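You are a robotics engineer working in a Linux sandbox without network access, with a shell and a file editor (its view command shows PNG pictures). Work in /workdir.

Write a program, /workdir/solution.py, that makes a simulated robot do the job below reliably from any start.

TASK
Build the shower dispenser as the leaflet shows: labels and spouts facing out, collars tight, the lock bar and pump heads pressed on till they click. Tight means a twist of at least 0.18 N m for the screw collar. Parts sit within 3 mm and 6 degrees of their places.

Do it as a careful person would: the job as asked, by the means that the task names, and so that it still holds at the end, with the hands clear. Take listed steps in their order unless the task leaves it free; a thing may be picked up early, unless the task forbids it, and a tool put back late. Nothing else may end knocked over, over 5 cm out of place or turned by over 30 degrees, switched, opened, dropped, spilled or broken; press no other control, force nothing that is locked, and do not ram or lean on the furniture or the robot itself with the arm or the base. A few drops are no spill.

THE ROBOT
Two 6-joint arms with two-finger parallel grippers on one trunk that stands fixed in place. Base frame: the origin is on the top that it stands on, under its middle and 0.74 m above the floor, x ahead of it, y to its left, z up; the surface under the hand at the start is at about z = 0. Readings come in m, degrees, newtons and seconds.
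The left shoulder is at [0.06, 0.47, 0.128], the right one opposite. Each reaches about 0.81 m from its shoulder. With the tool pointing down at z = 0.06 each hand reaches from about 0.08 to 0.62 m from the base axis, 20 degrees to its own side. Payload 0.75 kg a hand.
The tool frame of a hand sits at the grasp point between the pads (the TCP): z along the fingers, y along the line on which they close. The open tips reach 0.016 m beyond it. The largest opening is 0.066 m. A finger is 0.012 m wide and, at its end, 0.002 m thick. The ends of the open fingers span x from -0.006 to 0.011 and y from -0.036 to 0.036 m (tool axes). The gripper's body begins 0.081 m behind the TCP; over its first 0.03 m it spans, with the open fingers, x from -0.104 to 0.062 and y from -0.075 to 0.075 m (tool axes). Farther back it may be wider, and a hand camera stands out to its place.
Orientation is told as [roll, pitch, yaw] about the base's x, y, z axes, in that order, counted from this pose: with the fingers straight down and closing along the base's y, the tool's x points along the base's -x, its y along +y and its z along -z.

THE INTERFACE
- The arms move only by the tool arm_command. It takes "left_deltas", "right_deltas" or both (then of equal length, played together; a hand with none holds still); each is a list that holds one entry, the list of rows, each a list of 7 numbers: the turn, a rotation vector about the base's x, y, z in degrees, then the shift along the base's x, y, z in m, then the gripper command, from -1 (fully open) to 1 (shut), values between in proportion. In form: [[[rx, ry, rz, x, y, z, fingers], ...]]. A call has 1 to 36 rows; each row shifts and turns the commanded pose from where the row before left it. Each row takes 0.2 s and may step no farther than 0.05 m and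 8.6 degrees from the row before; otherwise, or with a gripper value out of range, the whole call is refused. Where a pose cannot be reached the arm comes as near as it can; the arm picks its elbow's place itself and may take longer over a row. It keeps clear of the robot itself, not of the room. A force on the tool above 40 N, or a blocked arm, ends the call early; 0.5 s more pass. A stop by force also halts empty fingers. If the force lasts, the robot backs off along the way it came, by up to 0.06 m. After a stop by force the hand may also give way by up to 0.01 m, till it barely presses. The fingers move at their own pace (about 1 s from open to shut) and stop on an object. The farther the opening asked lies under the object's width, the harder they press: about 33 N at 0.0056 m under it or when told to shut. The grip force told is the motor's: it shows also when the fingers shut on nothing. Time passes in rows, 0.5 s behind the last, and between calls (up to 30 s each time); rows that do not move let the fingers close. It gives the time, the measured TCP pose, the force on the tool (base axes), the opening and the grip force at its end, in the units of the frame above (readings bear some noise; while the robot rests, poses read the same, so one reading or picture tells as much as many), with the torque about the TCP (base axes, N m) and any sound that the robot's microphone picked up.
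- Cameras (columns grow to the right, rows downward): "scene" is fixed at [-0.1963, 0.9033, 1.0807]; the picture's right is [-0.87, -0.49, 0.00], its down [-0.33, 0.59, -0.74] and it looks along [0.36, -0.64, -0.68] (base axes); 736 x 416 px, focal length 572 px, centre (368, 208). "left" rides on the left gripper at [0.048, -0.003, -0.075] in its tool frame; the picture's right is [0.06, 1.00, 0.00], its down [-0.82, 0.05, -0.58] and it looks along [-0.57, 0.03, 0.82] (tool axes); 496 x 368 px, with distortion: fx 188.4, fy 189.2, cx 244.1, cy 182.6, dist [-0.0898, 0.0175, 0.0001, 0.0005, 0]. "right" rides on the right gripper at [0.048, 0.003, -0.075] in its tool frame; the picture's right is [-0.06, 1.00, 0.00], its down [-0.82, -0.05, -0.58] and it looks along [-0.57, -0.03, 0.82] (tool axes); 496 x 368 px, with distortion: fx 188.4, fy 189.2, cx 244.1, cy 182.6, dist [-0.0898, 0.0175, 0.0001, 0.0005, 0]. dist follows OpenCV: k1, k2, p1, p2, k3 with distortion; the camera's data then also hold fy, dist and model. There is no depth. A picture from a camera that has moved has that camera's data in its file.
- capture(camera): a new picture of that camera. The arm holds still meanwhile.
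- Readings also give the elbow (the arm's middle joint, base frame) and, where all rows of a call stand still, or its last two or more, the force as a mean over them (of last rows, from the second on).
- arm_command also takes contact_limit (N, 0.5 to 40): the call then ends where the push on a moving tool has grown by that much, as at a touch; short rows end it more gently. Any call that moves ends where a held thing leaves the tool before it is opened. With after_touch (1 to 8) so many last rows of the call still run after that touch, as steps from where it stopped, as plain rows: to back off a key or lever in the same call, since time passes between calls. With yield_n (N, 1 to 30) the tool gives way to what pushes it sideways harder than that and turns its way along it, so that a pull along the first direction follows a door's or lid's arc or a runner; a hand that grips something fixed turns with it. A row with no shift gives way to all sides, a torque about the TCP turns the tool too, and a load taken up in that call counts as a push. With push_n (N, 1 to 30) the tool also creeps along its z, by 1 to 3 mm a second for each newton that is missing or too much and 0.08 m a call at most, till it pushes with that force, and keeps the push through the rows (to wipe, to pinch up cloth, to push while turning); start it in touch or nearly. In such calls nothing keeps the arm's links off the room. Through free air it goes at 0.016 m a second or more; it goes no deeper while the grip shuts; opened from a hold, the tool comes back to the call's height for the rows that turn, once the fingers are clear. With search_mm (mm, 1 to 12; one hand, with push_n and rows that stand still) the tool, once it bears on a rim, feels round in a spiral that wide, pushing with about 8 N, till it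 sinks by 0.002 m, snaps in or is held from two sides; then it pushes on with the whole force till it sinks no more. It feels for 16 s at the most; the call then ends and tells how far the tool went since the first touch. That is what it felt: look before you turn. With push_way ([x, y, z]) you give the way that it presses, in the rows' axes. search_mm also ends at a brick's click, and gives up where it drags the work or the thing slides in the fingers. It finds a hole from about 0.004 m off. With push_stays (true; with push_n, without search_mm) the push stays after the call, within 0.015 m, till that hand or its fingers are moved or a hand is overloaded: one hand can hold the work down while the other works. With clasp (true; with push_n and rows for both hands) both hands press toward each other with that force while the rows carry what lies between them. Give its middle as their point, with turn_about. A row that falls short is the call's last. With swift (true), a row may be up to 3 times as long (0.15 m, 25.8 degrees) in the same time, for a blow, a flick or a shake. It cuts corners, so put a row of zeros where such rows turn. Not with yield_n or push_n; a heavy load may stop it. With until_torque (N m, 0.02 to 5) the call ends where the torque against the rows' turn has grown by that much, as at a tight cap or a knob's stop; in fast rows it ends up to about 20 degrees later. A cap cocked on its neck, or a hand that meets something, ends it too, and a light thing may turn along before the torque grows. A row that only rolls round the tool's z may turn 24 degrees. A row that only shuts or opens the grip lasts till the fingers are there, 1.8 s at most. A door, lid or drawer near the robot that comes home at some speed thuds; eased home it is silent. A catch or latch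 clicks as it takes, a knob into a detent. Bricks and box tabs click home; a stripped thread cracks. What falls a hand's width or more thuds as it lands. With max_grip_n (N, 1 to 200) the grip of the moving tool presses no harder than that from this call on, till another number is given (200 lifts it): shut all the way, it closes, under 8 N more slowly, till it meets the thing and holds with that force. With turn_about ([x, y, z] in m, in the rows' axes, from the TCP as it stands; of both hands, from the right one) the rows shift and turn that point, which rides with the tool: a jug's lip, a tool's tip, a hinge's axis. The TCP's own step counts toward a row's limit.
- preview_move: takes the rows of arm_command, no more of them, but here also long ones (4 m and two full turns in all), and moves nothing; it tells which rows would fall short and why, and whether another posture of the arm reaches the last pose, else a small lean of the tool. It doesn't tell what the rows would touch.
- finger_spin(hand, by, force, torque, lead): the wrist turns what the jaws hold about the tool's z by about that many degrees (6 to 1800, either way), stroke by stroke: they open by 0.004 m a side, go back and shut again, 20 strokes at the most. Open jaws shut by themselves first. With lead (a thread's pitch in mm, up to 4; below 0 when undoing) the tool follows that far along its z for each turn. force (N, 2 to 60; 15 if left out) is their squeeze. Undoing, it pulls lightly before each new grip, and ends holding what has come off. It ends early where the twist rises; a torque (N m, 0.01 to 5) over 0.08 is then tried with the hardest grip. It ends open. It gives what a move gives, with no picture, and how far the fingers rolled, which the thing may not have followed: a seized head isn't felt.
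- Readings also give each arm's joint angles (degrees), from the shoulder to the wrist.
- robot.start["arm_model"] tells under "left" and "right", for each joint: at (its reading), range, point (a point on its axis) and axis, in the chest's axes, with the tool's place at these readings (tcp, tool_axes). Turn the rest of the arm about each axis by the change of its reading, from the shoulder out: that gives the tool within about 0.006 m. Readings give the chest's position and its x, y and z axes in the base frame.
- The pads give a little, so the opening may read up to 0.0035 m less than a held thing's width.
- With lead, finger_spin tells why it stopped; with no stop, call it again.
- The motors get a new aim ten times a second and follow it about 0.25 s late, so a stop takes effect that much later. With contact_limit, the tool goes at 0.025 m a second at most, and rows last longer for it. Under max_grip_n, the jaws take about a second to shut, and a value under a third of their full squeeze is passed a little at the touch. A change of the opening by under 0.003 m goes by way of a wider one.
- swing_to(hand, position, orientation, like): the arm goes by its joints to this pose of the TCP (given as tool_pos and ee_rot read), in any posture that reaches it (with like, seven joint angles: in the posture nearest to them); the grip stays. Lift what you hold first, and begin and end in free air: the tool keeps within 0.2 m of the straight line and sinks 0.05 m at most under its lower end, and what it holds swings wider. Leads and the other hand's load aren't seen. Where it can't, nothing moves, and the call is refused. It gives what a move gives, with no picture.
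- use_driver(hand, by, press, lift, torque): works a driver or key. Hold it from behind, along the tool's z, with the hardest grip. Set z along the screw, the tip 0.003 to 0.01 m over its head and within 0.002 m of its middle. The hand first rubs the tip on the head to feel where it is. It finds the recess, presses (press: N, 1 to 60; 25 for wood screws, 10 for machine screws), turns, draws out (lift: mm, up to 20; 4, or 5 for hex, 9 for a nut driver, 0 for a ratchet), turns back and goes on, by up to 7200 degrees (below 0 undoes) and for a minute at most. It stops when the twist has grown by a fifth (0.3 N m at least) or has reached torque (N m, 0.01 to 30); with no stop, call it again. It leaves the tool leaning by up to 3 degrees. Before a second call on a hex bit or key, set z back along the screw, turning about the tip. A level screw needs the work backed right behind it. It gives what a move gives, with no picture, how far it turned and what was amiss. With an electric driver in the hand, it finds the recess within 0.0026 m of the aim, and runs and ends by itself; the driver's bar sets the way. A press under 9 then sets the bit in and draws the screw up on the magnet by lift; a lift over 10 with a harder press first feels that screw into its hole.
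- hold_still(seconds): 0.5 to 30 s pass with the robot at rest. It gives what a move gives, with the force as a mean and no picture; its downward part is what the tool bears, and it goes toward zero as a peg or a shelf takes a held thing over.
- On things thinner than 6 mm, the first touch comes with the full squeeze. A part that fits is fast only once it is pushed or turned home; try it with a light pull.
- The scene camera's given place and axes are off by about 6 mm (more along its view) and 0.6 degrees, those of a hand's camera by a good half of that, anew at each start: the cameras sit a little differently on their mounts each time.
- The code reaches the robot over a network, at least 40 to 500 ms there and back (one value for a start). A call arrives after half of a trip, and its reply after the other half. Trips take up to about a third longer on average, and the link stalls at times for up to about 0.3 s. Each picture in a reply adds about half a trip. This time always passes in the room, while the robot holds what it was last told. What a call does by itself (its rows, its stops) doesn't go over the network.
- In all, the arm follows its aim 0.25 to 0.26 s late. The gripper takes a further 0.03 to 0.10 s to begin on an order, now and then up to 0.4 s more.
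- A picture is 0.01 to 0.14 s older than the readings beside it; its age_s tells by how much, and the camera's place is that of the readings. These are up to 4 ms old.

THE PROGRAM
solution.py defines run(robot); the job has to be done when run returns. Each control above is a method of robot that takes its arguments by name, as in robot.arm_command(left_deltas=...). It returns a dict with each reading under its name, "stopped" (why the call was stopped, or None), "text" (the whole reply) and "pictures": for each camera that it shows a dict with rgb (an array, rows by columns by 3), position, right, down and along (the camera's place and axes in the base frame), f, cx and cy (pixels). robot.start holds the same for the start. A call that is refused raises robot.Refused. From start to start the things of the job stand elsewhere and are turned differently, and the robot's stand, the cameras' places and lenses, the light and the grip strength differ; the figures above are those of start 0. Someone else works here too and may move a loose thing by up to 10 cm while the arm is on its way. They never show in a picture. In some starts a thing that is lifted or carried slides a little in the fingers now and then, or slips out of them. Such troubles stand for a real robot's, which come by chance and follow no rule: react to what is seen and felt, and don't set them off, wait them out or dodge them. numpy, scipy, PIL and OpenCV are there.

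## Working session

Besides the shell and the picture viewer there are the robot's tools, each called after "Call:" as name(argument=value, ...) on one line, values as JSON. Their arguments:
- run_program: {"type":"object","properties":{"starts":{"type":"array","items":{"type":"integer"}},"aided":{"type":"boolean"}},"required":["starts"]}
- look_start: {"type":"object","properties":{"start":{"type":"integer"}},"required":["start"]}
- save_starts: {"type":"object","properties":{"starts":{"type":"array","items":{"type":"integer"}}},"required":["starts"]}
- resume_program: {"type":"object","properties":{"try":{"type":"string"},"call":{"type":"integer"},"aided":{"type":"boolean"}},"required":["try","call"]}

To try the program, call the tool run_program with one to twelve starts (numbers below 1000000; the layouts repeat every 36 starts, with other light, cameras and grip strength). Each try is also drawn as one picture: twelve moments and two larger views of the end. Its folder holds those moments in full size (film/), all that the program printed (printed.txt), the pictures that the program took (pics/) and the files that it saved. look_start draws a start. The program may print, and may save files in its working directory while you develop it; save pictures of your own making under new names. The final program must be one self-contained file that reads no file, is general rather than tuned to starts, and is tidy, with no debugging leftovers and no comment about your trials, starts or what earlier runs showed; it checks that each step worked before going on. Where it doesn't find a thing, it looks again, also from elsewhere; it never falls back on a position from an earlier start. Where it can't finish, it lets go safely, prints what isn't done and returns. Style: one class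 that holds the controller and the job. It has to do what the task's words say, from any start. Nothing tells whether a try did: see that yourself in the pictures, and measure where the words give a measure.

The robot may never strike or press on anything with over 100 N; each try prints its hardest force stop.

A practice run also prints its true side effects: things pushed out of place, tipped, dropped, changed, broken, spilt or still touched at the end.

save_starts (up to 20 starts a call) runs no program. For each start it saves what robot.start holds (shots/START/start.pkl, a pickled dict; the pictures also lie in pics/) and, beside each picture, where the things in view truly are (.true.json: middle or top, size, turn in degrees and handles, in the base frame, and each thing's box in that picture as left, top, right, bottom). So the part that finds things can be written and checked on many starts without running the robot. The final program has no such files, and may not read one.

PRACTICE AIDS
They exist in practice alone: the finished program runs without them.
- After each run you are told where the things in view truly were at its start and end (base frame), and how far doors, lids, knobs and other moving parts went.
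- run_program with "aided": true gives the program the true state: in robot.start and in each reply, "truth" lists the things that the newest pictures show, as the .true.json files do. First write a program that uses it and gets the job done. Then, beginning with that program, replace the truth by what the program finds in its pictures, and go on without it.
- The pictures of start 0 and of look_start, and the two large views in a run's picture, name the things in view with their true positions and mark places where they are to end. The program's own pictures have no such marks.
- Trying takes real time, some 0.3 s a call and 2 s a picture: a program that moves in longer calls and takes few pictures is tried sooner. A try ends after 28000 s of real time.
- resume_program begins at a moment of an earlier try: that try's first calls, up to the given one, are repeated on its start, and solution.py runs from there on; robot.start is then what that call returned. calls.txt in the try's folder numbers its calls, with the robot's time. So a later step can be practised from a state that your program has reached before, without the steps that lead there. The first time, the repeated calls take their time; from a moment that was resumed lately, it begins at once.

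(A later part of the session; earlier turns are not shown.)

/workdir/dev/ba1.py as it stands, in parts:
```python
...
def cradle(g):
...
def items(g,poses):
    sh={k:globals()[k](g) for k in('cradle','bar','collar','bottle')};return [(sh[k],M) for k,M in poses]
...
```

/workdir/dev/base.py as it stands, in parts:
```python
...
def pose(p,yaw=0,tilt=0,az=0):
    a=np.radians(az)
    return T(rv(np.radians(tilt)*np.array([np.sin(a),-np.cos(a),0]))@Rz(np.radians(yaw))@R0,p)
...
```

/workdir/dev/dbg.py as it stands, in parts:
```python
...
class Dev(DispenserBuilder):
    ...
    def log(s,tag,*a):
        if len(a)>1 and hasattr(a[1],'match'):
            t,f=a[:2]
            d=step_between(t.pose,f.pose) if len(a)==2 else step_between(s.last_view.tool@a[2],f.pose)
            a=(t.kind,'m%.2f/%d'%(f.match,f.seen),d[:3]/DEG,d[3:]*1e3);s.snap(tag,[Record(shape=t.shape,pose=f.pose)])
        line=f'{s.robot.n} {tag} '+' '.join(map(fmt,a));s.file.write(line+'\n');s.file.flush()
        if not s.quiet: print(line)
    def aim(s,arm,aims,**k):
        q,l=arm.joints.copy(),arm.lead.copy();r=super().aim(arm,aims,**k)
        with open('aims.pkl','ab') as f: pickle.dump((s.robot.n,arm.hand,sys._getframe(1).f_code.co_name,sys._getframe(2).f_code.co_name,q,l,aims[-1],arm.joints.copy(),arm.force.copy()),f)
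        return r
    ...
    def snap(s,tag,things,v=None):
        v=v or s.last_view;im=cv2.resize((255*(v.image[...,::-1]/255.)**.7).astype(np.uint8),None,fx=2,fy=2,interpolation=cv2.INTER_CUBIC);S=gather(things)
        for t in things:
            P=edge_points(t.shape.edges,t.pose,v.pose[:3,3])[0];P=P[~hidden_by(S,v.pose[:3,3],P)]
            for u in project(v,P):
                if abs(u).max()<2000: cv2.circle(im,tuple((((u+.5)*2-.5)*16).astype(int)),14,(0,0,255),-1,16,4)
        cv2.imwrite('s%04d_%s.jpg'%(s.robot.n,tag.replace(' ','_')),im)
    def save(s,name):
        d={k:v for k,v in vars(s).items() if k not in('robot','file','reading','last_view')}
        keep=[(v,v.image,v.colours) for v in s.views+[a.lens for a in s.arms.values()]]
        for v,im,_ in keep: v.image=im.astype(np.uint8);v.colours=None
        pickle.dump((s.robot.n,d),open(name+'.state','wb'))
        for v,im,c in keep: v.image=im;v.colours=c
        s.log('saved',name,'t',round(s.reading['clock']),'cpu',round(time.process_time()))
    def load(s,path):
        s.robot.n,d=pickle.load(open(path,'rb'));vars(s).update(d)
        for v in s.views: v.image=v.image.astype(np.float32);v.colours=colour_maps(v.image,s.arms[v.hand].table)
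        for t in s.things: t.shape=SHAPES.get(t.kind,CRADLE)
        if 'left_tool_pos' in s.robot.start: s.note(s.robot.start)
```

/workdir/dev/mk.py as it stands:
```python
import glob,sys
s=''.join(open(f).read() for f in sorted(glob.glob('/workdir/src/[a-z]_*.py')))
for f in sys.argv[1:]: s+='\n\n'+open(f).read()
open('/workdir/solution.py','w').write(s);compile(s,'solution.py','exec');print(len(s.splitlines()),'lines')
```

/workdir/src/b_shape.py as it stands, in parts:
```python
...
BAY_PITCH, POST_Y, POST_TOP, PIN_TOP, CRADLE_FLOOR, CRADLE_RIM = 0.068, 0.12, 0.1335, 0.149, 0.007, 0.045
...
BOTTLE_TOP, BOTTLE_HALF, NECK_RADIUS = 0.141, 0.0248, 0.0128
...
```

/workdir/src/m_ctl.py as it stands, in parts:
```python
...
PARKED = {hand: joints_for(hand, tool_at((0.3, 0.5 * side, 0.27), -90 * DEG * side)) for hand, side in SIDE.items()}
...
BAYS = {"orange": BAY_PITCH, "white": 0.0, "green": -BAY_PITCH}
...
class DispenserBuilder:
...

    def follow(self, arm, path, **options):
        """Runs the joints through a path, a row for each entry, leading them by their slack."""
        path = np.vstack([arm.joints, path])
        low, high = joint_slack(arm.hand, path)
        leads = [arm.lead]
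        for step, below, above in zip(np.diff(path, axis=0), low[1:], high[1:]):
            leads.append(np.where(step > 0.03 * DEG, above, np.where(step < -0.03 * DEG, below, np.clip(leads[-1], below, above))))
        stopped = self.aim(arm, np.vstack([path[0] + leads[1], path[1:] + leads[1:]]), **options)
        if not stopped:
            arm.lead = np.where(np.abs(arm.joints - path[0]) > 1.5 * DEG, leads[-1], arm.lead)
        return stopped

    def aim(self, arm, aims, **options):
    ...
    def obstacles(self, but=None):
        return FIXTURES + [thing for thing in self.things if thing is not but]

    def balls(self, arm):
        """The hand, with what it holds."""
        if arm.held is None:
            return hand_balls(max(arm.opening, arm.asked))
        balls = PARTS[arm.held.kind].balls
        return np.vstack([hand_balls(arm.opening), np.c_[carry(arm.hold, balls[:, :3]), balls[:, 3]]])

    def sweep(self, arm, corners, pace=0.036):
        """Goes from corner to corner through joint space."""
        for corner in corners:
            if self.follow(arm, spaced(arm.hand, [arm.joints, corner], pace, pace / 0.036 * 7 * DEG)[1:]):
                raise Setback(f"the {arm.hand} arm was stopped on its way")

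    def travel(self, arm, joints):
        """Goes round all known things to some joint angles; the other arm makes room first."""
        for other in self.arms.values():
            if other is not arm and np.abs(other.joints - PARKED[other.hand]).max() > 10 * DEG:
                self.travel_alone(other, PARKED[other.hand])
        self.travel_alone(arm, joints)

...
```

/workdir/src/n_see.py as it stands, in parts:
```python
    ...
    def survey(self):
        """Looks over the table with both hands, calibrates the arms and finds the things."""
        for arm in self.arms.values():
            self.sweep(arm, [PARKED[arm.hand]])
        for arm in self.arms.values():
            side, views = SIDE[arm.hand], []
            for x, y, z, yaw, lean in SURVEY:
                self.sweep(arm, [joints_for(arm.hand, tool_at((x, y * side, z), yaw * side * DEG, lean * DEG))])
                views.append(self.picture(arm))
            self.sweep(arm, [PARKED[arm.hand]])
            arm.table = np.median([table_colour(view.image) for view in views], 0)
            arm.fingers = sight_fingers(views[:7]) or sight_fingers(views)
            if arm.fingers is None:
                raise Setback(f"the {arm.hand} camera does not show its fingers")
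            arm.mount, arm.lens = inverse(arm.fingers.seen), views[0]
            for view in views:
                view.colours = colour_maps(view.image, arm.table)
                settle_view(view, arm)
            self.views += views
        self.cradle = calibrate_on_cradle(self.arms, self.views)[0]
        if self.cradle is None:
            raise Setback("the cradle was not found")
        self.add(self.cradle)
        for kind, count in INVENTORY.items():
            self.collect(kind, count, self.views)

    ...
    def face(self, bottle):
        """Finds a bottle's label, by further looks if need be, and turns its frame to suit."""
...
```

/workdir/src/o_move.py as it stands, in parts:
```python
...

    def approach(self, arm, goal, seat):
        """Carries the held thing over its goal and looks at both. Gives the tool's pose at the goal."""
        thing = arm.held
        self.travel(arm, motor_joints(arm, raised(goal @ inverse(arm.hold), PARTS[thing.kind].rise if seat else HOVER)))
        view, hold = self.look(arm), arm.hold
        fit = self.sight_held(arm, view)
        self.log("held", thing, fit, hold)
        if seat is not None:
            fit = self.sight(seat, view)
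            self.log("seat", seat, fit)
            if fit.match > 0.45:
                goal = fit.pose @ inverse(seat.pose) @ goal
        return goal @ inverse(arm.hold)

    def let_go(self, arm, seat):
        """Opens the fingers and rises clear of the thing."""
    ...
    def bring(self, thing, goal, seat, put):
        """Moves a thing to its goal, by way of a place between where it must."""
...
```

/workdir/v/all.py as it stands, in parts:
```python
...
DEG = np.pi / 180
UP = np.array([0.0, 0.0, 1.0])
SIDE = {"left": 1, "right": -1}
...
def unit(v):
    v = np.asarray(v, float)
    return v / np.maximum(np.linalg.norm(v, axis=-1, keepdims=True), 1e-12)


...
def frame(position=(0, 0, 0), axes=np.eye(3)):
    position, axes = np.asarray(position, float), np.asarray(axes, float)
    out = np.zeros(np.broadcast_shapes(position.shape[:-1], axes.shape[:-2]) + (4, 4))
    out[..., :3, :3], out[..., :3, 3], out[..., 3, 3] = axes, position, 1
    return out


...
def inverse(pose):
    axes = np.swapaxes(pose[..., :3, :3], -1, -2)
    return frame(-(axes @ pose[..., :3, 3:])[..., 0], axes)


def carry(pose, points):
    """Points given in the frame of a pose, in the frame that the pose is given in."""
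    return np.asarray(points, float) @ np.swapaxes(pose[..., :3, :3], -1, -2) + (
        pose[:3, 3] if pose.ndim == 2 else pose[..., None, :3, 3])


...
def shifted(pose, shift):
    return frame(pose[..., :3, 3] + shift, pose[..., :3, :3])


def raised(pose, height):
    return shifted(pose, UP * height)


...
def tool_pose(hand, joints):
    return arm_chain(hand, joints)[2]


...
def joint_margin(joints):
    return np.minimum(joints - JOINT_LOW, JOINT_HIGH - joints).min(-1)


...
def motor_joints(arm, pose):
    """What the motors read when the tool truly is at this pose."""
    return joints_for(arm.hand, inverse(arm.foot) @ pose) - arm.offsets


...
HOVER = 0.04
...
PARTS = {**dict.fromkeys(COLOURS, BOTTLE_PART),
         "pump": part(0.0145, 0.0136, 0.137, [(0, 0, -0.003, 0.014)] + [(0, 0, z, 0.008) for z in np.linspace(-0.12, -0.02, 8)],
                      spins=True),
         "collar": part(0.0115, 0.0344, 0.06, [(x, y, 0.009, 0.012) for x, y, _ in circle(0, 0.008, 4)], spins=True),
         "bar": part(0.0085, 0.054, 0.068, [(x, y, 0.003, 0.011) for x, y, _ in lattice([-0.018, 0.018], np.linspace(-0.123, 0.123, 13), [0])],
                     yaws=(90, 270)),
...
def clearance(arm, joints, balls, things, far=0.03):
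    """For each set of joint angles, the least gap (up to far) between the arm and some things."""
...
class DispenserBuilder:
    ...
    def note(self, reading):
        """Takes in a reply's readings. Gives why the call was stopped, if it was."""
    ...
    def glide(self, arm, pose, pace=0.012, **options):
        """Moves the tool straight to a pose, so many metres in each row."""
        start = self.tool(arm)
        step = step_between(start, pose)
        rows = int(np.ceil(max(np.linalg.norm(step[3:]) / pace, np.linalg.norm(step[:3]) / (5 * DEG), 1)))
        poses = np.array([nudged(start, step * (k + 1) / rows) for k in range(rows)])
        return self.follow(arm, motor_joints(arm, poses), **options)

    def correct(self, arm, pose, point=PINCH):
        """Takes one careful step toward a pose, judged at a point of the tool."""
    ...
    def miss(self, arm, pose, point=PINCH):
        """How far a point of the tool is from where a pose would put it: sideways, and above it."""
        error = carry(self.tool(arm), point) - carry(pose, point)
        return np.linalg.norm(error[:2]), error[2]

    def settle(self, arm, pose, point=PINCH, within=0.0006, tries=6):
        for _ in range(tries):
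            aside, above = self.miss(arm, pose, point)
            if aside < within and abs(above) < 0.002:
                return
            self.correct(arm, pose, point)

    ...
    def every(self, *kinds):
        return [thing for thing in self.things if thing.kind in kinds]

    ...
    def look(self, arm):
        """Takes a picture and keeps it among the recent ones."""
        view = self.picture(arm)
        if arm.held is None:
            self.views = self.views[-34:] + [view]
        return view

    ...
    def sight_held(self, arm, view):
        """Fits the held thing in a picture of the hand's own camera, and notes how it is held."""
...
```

View /workdir/v/a.png

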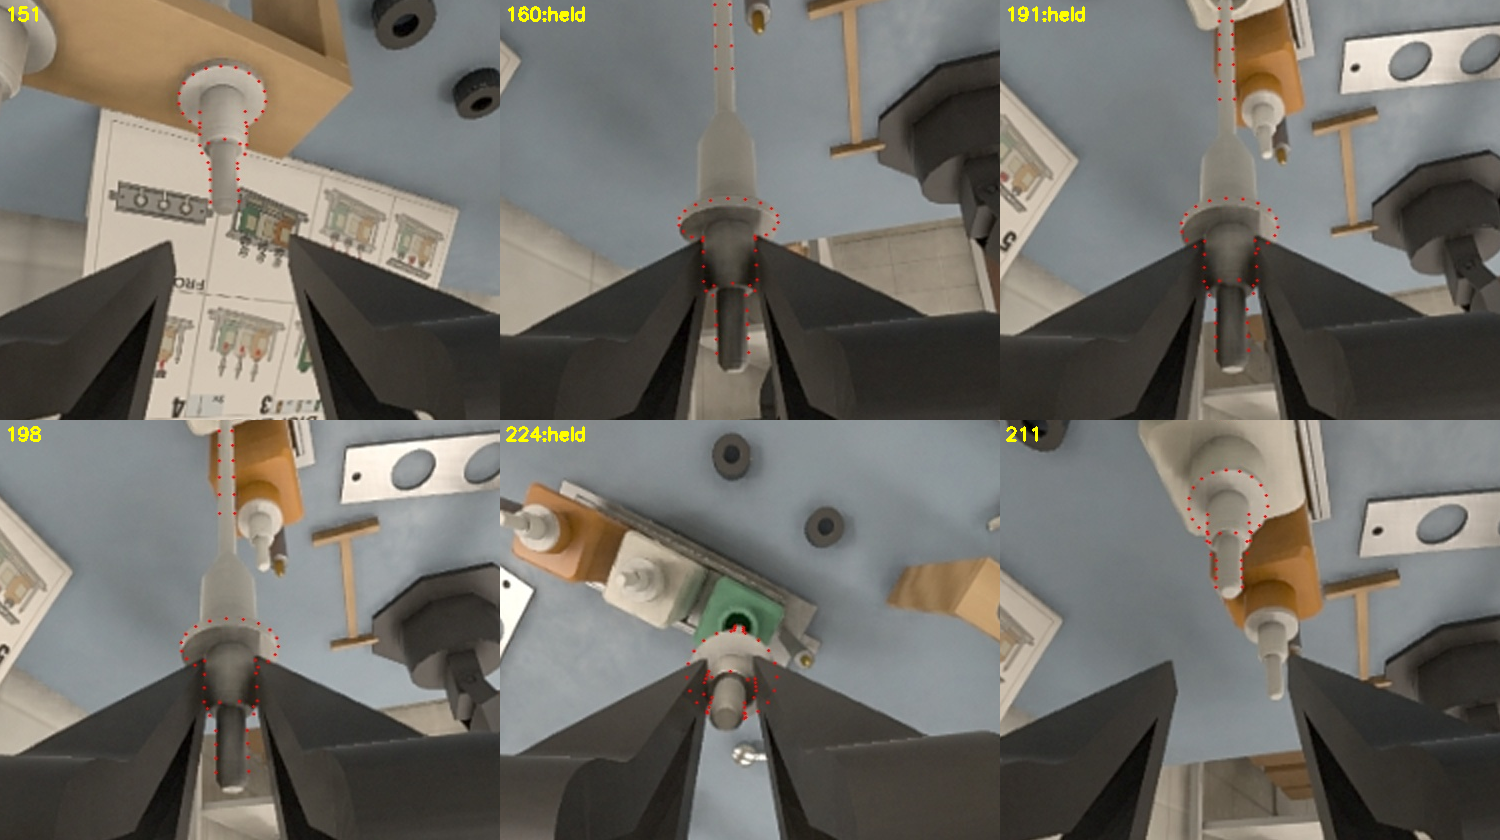

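```bash
cd /workdir && cat > dev/ex8.py <<'E'
def run(robot):
    B=Dev(robot);B.load('/workdir/runs/014_start3/pumps.state')
    def set_collar(arm,target):
        foot=arm.hold[:3,3]
        B.settle(arm,raised(target,.056),foot,.001);B.glide(arm,raised(target,.044),.006)
        for k in range(16):
            B.correct(arm,raised(target,max(B.miss(arm,target,foot)[1]-.004,-.004)),foot);B.log('step',B.miss(arm,target,foot),arm.force,arm.lead/DEG)
            if arm.lead[1]>.8*DEG: break
        B.log('held',arm.held,B.sight_held(arm,B.look(arm)),arm.hold)
        for k in range(2):
            B.note(B.robot.finger_spin(hand=arm.hand,by=720,force=25,torque=.25,lead=3));arm.lead=np.zeros(6);print(B.reading['text'].split('clock')[0],[l for l in B.reading['text'].splitlines() if not l.startswith(('left','right','chest','clock'))]);B.log('spun',B.miss(arm,target,foot),arm.opening,arm.joints/DEG)
            B.look(arm);B.snap('spin',[])
    c=min(B.every('collar'),key=lambda t:t.pose[0,3])
    for t in B.every('pump'):
        if t.seat.kind=='white': B.bring(c,t.pose@frame(-.013*UP),t,set_collar)
    B.save('collar')
E
python3 dev/mk.py dev/dbg.py dev/ex8.py
```

```text
1475 lines
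```

Call:
resume_program(try="014_start3", call=241, aided=true)

```text
start 3: the program ran to its end; ended at 472 s after 32 calls; force stops 0; side effects: none; picture: runs/015_start3/film.png
truly, at the start (base frame, m): orange dispenser bottle middle [0.322, 0.157, 0.071], turned 119.0 degrees; dip tube pump middle [0.345, -0.18, 0.094], turned -90.0 degrees; white dispenser bottle middle [0.343, 0.443, 0.071], turned 60.0 degrees; dip tube pump middle [0.345, -0.24, 0.094], turned -90.0 degrees; green dispenser bottle middle [0.282, 0.306, 0.071], turned -179.0 degrees; dip tube pump middle [0.345, -0.3, 0.094], turned -90.0 degrees; screw collar middle [0.371, 0.049, 0.009], turned -33.0 degrees; pump head middle [0.206, -0.383, 0.011], turned -86.0 degrees; screw collar middle [0.086, 0.01, 0.009], turned -86.0 degrees; pump head middle [0.448, -0.205, 0.011], turned -127.0 degrees; screw collar middle [0.356, -0.054, 0.009], turned 127.0 degrees; pump head middle [0.123, -0.101, 0.011], turned 22.0 degrees; lock bar middle [0.057, 0.231, 0.003], turned 170.0 degrees; leaflet middle [0.601, 0.013, 0.133], turned -88.0 degrees
truly, at the end (base frame, m): orange dispenser bottle middle [0.251, 0.118, 0.079], turned -90.0 degrees; dip tube pump middle [0.251, 0.119, 0.107], turned -45.0 degrees; white dispenser bottle middle [0.25, 0.05, 0.079], turned -92.0 degrees; dip tube pump middle [0.25, 0.05, 0.107], turned -111.0 degrees; green dispenser bottle middle [0.25, -0.018, 0.079], turned -90.0 degrees; dip tube pump middle [0.25, -0.017, 0.107], turned -1.0 degrees; screw collar middle [0.371, 0.049, 0.009], turned -33.0 degrees; pump head middle [0.206, -0.383, 0.011], turned -86.0 degrees; screw collar middle [0.25, 0.049, 0.162],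 turned 6.0 degrees; screw collar middle [0.356, -0.054, 0.009], turned 127.0 degrees; pump head middle [0.123, -0.101, 0.011], turned 22.0 degrees; lock bar middle [0.057, 0.231, 0.003], turned 170.0 degrees; leaflet middle [0.601, 0.013, 0.133], turned -88.0 degrees
241 move collar left 0.6 (7 3) (7 13) True
245 pick sight collar m0.91/33 [ 0. -0. -0.] [ 0.4  1.  -0.2]
248 at (0.1 0.2)
249 width 32.2
255 held collar m0.87/23 [-1.6  1.8 -0.1] [-0.8 -0.4  0.3]
255 seat pump m0.98/5 [-0.  0.  0.] [ 0.1  1.4 -0. ]
260 step (1.1 38.3) [ 3.1 -8.3  2.1] [-0.  -1.3 -0.8 -0.1  0.3 -0. ]
261 step (1.0 30.3) [ 2.4 -7.4  1. ] [ 0.2 -0.8 -1.1 -0.1  0.6 -0.1]
262 step (0.7 22.8) [ 0.6 -1.4  0.5] [ 0.2 -0.4 -0.9 -0.3  0.5 -0.1]
263 step (0.7 18.6) [ 0.2 -2.1  7.6] [ 0.2 -0.1 -0.4 -0.3  0.  -0.2]
264 step (0.6 18.4) [ 0.5 -4.1 14.6] [ 0.2  0.5 -0.3 -0.5  0.1 -0.2]
265 step (0.7 18.3) [-0.5 -1.5 18.3] [ 0.2  1.  -0.3 -0.7  0.2  0. ]
266 held collar m0.91/23 [-0. -0.  0.] [0. 0. 0.]
267   # finger_spin {'stopped': 'the force on the tool changed by as much as was asked; the commanded pose is now the measured one', 'fingers rolled': 90.0, 'strokes': 2}
 ['stopped: the force on the tool changed by as much as was asked; the commanded pose is now the measured one', 'fingers rolled: 90.0', 'strokes: 2']
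267 spun (9.3 49.3) 66.0 [-72.9  28.   56.2  14.3 103.8 149.8]
269   # finger_spin {'stopped': 'the jaws are shut, and hold nothing'}
 ['fingers rolled: 0.0', 'strokes: 0', 'stopped: the jaws are shut, and hold nothing']
269 spun (9.5 52.0) 0.0 [-73.   28.   55.8  14.3 104.1 150. ]
273 left collar m0.30/30 [0.  0.  0.6] [1.2 0.2 0. ]
273 saved collar t 472 cpu 3
```

```bash
cd /workdir && python3 - <<'E'
s=open('src/m_ctl.py').read()
s=s.replace('''        stopped = self.aim(arm, np.vstack([path[0] + leads[1], path[1:] + leads[1:]]), **options)
        if not stopped:
            arm.lead = np.where(np.abs(arm.joints - path[0]) > 1.5 * DEG, leads[-1], arm.lead)
        return stopped
''','''        return self.aim(arm, np.vstack([path[0] + leads[1], path[1:] + leads[1:]]), **options)
''')
s=s.replace('''    def follow(self''','''    def swing_to_park(self, arm):
        """Parks an arm by an absolute command, so that its aim is known from then on."""
        pose = tool_pose(arm.hand, PARKED[arm.hand])
        self.note(self.robot.swing_to(hand=arm.hand, position=pose[:3, 3].tolist(), orientation=[0, 0, -90 * SIDE[arm.hand]]))
        arm.lead = PARKED[arm.hand] - arm.joints

    def follow(self''')
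open('src/m_ctl.py','w').write(s)
s=open('src/n_see.py').read()
s=s.replace('''        for arm in self.arms.values():
            self.sweep(arm, [PARKED[arm.hand]])
        for arm''','''        for arm in self.arms.values():
            self.swing_to_park(arm)
        for arm''')
open('src/n_see.py','w').write(s)
s=open('src/o_move.py').read()
s=s.replace('''        self.travel(arm, motor_joints(arm, raised(goal @ inverse(arm.hold), PARTS[thing.kind].rise if seat else HOVER)))
        view''','''        above = raised(goal @ inverse(arm.hold), PARTS[thing.kind].rise if seat else HOVER)
        self.travel(arm, self.vantage(arm, above, goal[:3, 3]))
        view''')
s=s.replace('''    def approach(self''','''    def vantage(self, arm, above, point):
        """Joint angles near a pose above a seat from which the held thing hides little of the seat."""
        local = carry(inverse(above), point)
        way = unit(above[:3, 0] * (1, 1, 0))
        shift = np.clip((local[0] - 0.036) / (above[:3, 0] @ way), -0.04, 0.03)
        joints = motor_joints(arm, shifted(above, np.outer(shift * np.linspace(0, 1, 9), way)))
        fine = (joint_margin(joints) > 3 * DEG) & (clearance(arm, joints, self.balls(arm), self.obstacles(arm.held)) > 0.003)
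        return joints[np.cumprod(fine[1:]).sum()]

    def approach(self''')
s=s.replace('''        return goal @ inverse(arm.hold)

''','''        self.glide(arm, raised(goal @ inverse(arm.hold), PARTS[thing.kind].rise if seat else HOVER))
        return goal @ inverse(arm.hold)

''')
open('src/o_move.py','w').write(s)
E
cat > dev/ex8.py <<'E'
def run(robot):
    B=Dev(robot);B.quiet=True;B.survey();B.save('survey')
    for k in BAYS: B.face(B.every(k)[0])
    for k,y in BAYS.items(): B.bring(B.every(k)[0],B.cradle.pose@frame((0,y,CRADLE_FLOOR)),B.cradle,B.set_bottle)
    pumps=sorted(B.every('pump'),key=lambda t:-t.pose[1,3])
    for k,p in zip(BAYS,pumps):
        b=B.every(k)[0];B.bring(p,b.pose@frame(BOTTLE_TOP*UP),b,B.set_pump)
    B.quiet=False;B.save('pumps')
E
python3 dev/mk.py dev/dbg.py dev/ex8.py
```

```text
1481 lines
```

Call:
run_program(starts=[3,11,13], aided=true)

```text
start 3: the program ran to its end; ended at 406 s after 251 calls; force stops 0; side effects: none; picture: runs/016_start3/film.png
truly, at the start (base frame, m): orange dispenser bottle middle [0.322, 0.157, 0.071], turned 119.0 degrees; dip tube pump middle [0.345, -0.18, 0.094], turned -90.0 degrees; white dispenser bottle middle [0.343, 0.443, 0.071], turned 60.0 degrees; dip tube pump middle [0.345, -0.24, 0.094], turned -90.0 degrees; green dispenser bottle middle [0.282, 0.306, 0.071], turned -179.0 degrees; dip tube pump middle [0.345, -0.3, 0.094], turned -90.0 degrees; screw collar middle [0.371, 0.049, 0.009], turned -33.0 degrees; pump head middle [0.206, -0.383, 0.011], turned -86.0 degrees; screw collar middle [0.086, 0.01, 0.009], turned -86.0 degrees; pump head middle [0.448, -0.205, 0.011], turned -127.0 degrees; screw collar middle [0.356, -0.054, 0.009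], turned 127.0 degrees; pump head middle [0.123, -0.101, 0.011], turned 22.0 degrees; lock bar middle [0.057, 0.231, 0.003], turned 170.0 degrees; leaflet middle [0.601, 0.013, 0.133], turned -88.0 degrees
truly, at the end (base frame, m): orange dispenser bottle middle [0.25, 0.118, 0.079], turned -90.0 degrees; dip tube pump middle [0.251, 0.118, 0.107], turned -48.0 degrees; white dispenser bottle middle [0.25, 0.05, 0.079], turned -90.0 degrees; dip tube pump middle [0.25, 0.049, 0.107], turned -58.0 degrees; green dispenser bottle middle [0.251, -0.018, 0.079], turned -90.0 degrees; dip tube pump middle [0.252, -0.018, 0.107], turned 172.0 degrees; screw collar middle [0.371, 0.049, 0.009], turned -33.0 degrees; pump head middle [0.206, -0.383, 0.011], turned -86.0 degrees; screw collar middle [0.086, 0.01, 0.009], turned -86.0 degrees; pump head middle [0.448, -0.205, 0.011], turned -127.0 degrees; screw collar middle [0.356, -0.054, 0.009], turned 127.0 degrees; pump head middle [0.123, -0.101, 0.011], turned 22.0 degrees; lock bar middle [0.057, 0.231, 0.003], turned 170.0 degrees; leaflet middle [0.601, 0.013, 0.133], turned -88.0 degrees
251 saved pumps t 406 cpu 43

start 11: the program ran to its end; ended at 445 s after 251 calls; force stops 0; side effects: none; picture: runs/016_start11/film.png
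truly, at the start (base frame, m): orange dispenser bottle middle [0.069, 0.106, 0.071], turned 97.0 degrees; dip tube pump middle [0.395, -0.23, 0.094], turned -90.0 degrees; white dispenser bottle middle [0.4, 0.319, 0.071], turned -15.0 degrees; dip tube pump middle [0.395, -0.29, 0.094], turned -90.0 degrees; green dispenser bottle middle [0.438, 0.215, 0.071], turned 84.0 degrees; dip tube pump middle [0.395, -0.35, 0.094], turned -90.0 degrees; screw collar middle [0.087, -0.085, 0.009], turned 141.0 degrees; pump head middle [0.155, 0.077, 0.011], turned -165.0 degrees; screw collar middle [0.269, -0.301, 0.009], turned -132.0 degrees; pump head middle [0.221, -0.178, 0.011], turned -169.0 degrees; screw collar middle [0.339, -0.269, 0.009], turned -122.0 degrees; pump head middle [0.539, -0.358, 0.011], turned -66.0 degrees; lock bar middle [0.293, 0.3, 0.01], turned 97.0 degrees; leaflet middle [0.599, -0.088, 0.133], turned -72.0 degrees
truly, at the end (base frame, m): orange dispenser bottle middle [0.3, 0.068, 0.079], turned -90.0 degrees; dip tube pump middle [0.3, 0.068, 0.107], turned -59.0 degrees; white dispenser bottle middle [0.299, 0.0, 0.079], turned -90.0 degrees; dip tube pump middle [0.3, 0.0, 0.107], turned -61.0 degrees; green dispenser bottle middle [0.3, -0.068, 0.079], turned -90.0 degrees; dip tube pump middle [0.3, -0.068, 0.107], turned -43.0 degrees; screw collar middle [0.087, -0.085, 0.009], turned 141.0 degrees; pump head middle [0.155, 0.077, 0.011], turned -165.0 degrees; screw collar middle [0.269, -0.301, 0.009], turned -132.0 degrees; pump head middle [0.221, -0.178, 0.011], turned -169.0 degrees; screw collar middle [0.339, -0.269, 0.009], turned -122.0 degrees; pump head middle [0.539, -0.358, 0.011], turned -66.0 degrees;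 lock bar middle [0.293, 0.3, 0.01], turned 97.0 degrees; leaflet middle [0.599, -0.088, 0.133], turned -72.0 degrees
251 saved pumps t 445 cpu 42

start 13: the program ran to its end; ended at 387 s after 236 calls; force stops 0; side effects: none; picture: runs/016_start13/film.png
truly, at the start (base frame, m): orange dispenser bottle middle [0.049, 0.189, 0.071], turned 53.0 degrees; dip tube pump middle [0.395, -0.33, 0.094], turned -90.0 degrees; white dispenser bottle middle [0.421, 0.306, 0.071], turned 125.0 degrees; dip tube pump middle [0.395, -0.39, 0.094], turned -90.0 degrees; green dispenser bottle middle [0.409, 0.066, 0.071], turned -72.0 degrees; dip tube pump middle [0.395, -0.45, 0.094], turned -90.0 degrees; screw collar middle [0.323, -0.388, 0.009], turned -36.0 degrees; pump head middle [0.422, -0.007, 0.011], turned 109.0 degrees; screw collar middle [0.383, -0.088, 0.009], turned 138.0 degrees; pump head middle [0.211, -0.292, 0.011], turned 95.0 degrees; screw collar middle [0.412, -0.227, 0.009], turned -155.0 degrees; pump head middle [0.2, -0.217, 0.011], turned -74.0 degrees; lock bar middle [0.155, 0.006, 0.003], turned -77.0 degrees
truly, at the end (base frame, m): orange dispenser bottle middle [0.3, -0.032, 0.079], turned -90.0 degrees; dip tube pump middle [0.299, -0.032, 0.107], turned -106.0 degrees; white dispenser bottle middle [0.299, -0.1, 0.079], turned -90.0 degrees; dip tube pump middle [0.3, -0.099, 0.107], turned -26.0 degrees; green dispenser bottle middle [0.3, -0.167, 0.079], turned -90.0 degrees; dip tube pump middle [0.301, -0.166, 0.107], turned -53.0 degrees; screw collar middle [0.323, -0.388, 0.009], turned -36.0 degrees; pump head middle [0.422, -0.007, 0.011], turned 109.0 degrees; screw collar middle [0.383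, -0.088, 0.009], turned 138.0 degrees; pump head middle [0.211, -0.292, 0.011], turned 95.0 degrees; screw collar middle [0.412, -0.227, 0.009], turned -155.0 degrees; pump head middle [0.2, -0.217, 0.011], turned -74.0 degrees; lock bar middle [0.155, 0.006, 0.003], turned -77.0 degrees; leaflet middle [0.646, -0.035, 0.133], turned -93.0 degrees
236 saved pumps t 387 cpu 42
```

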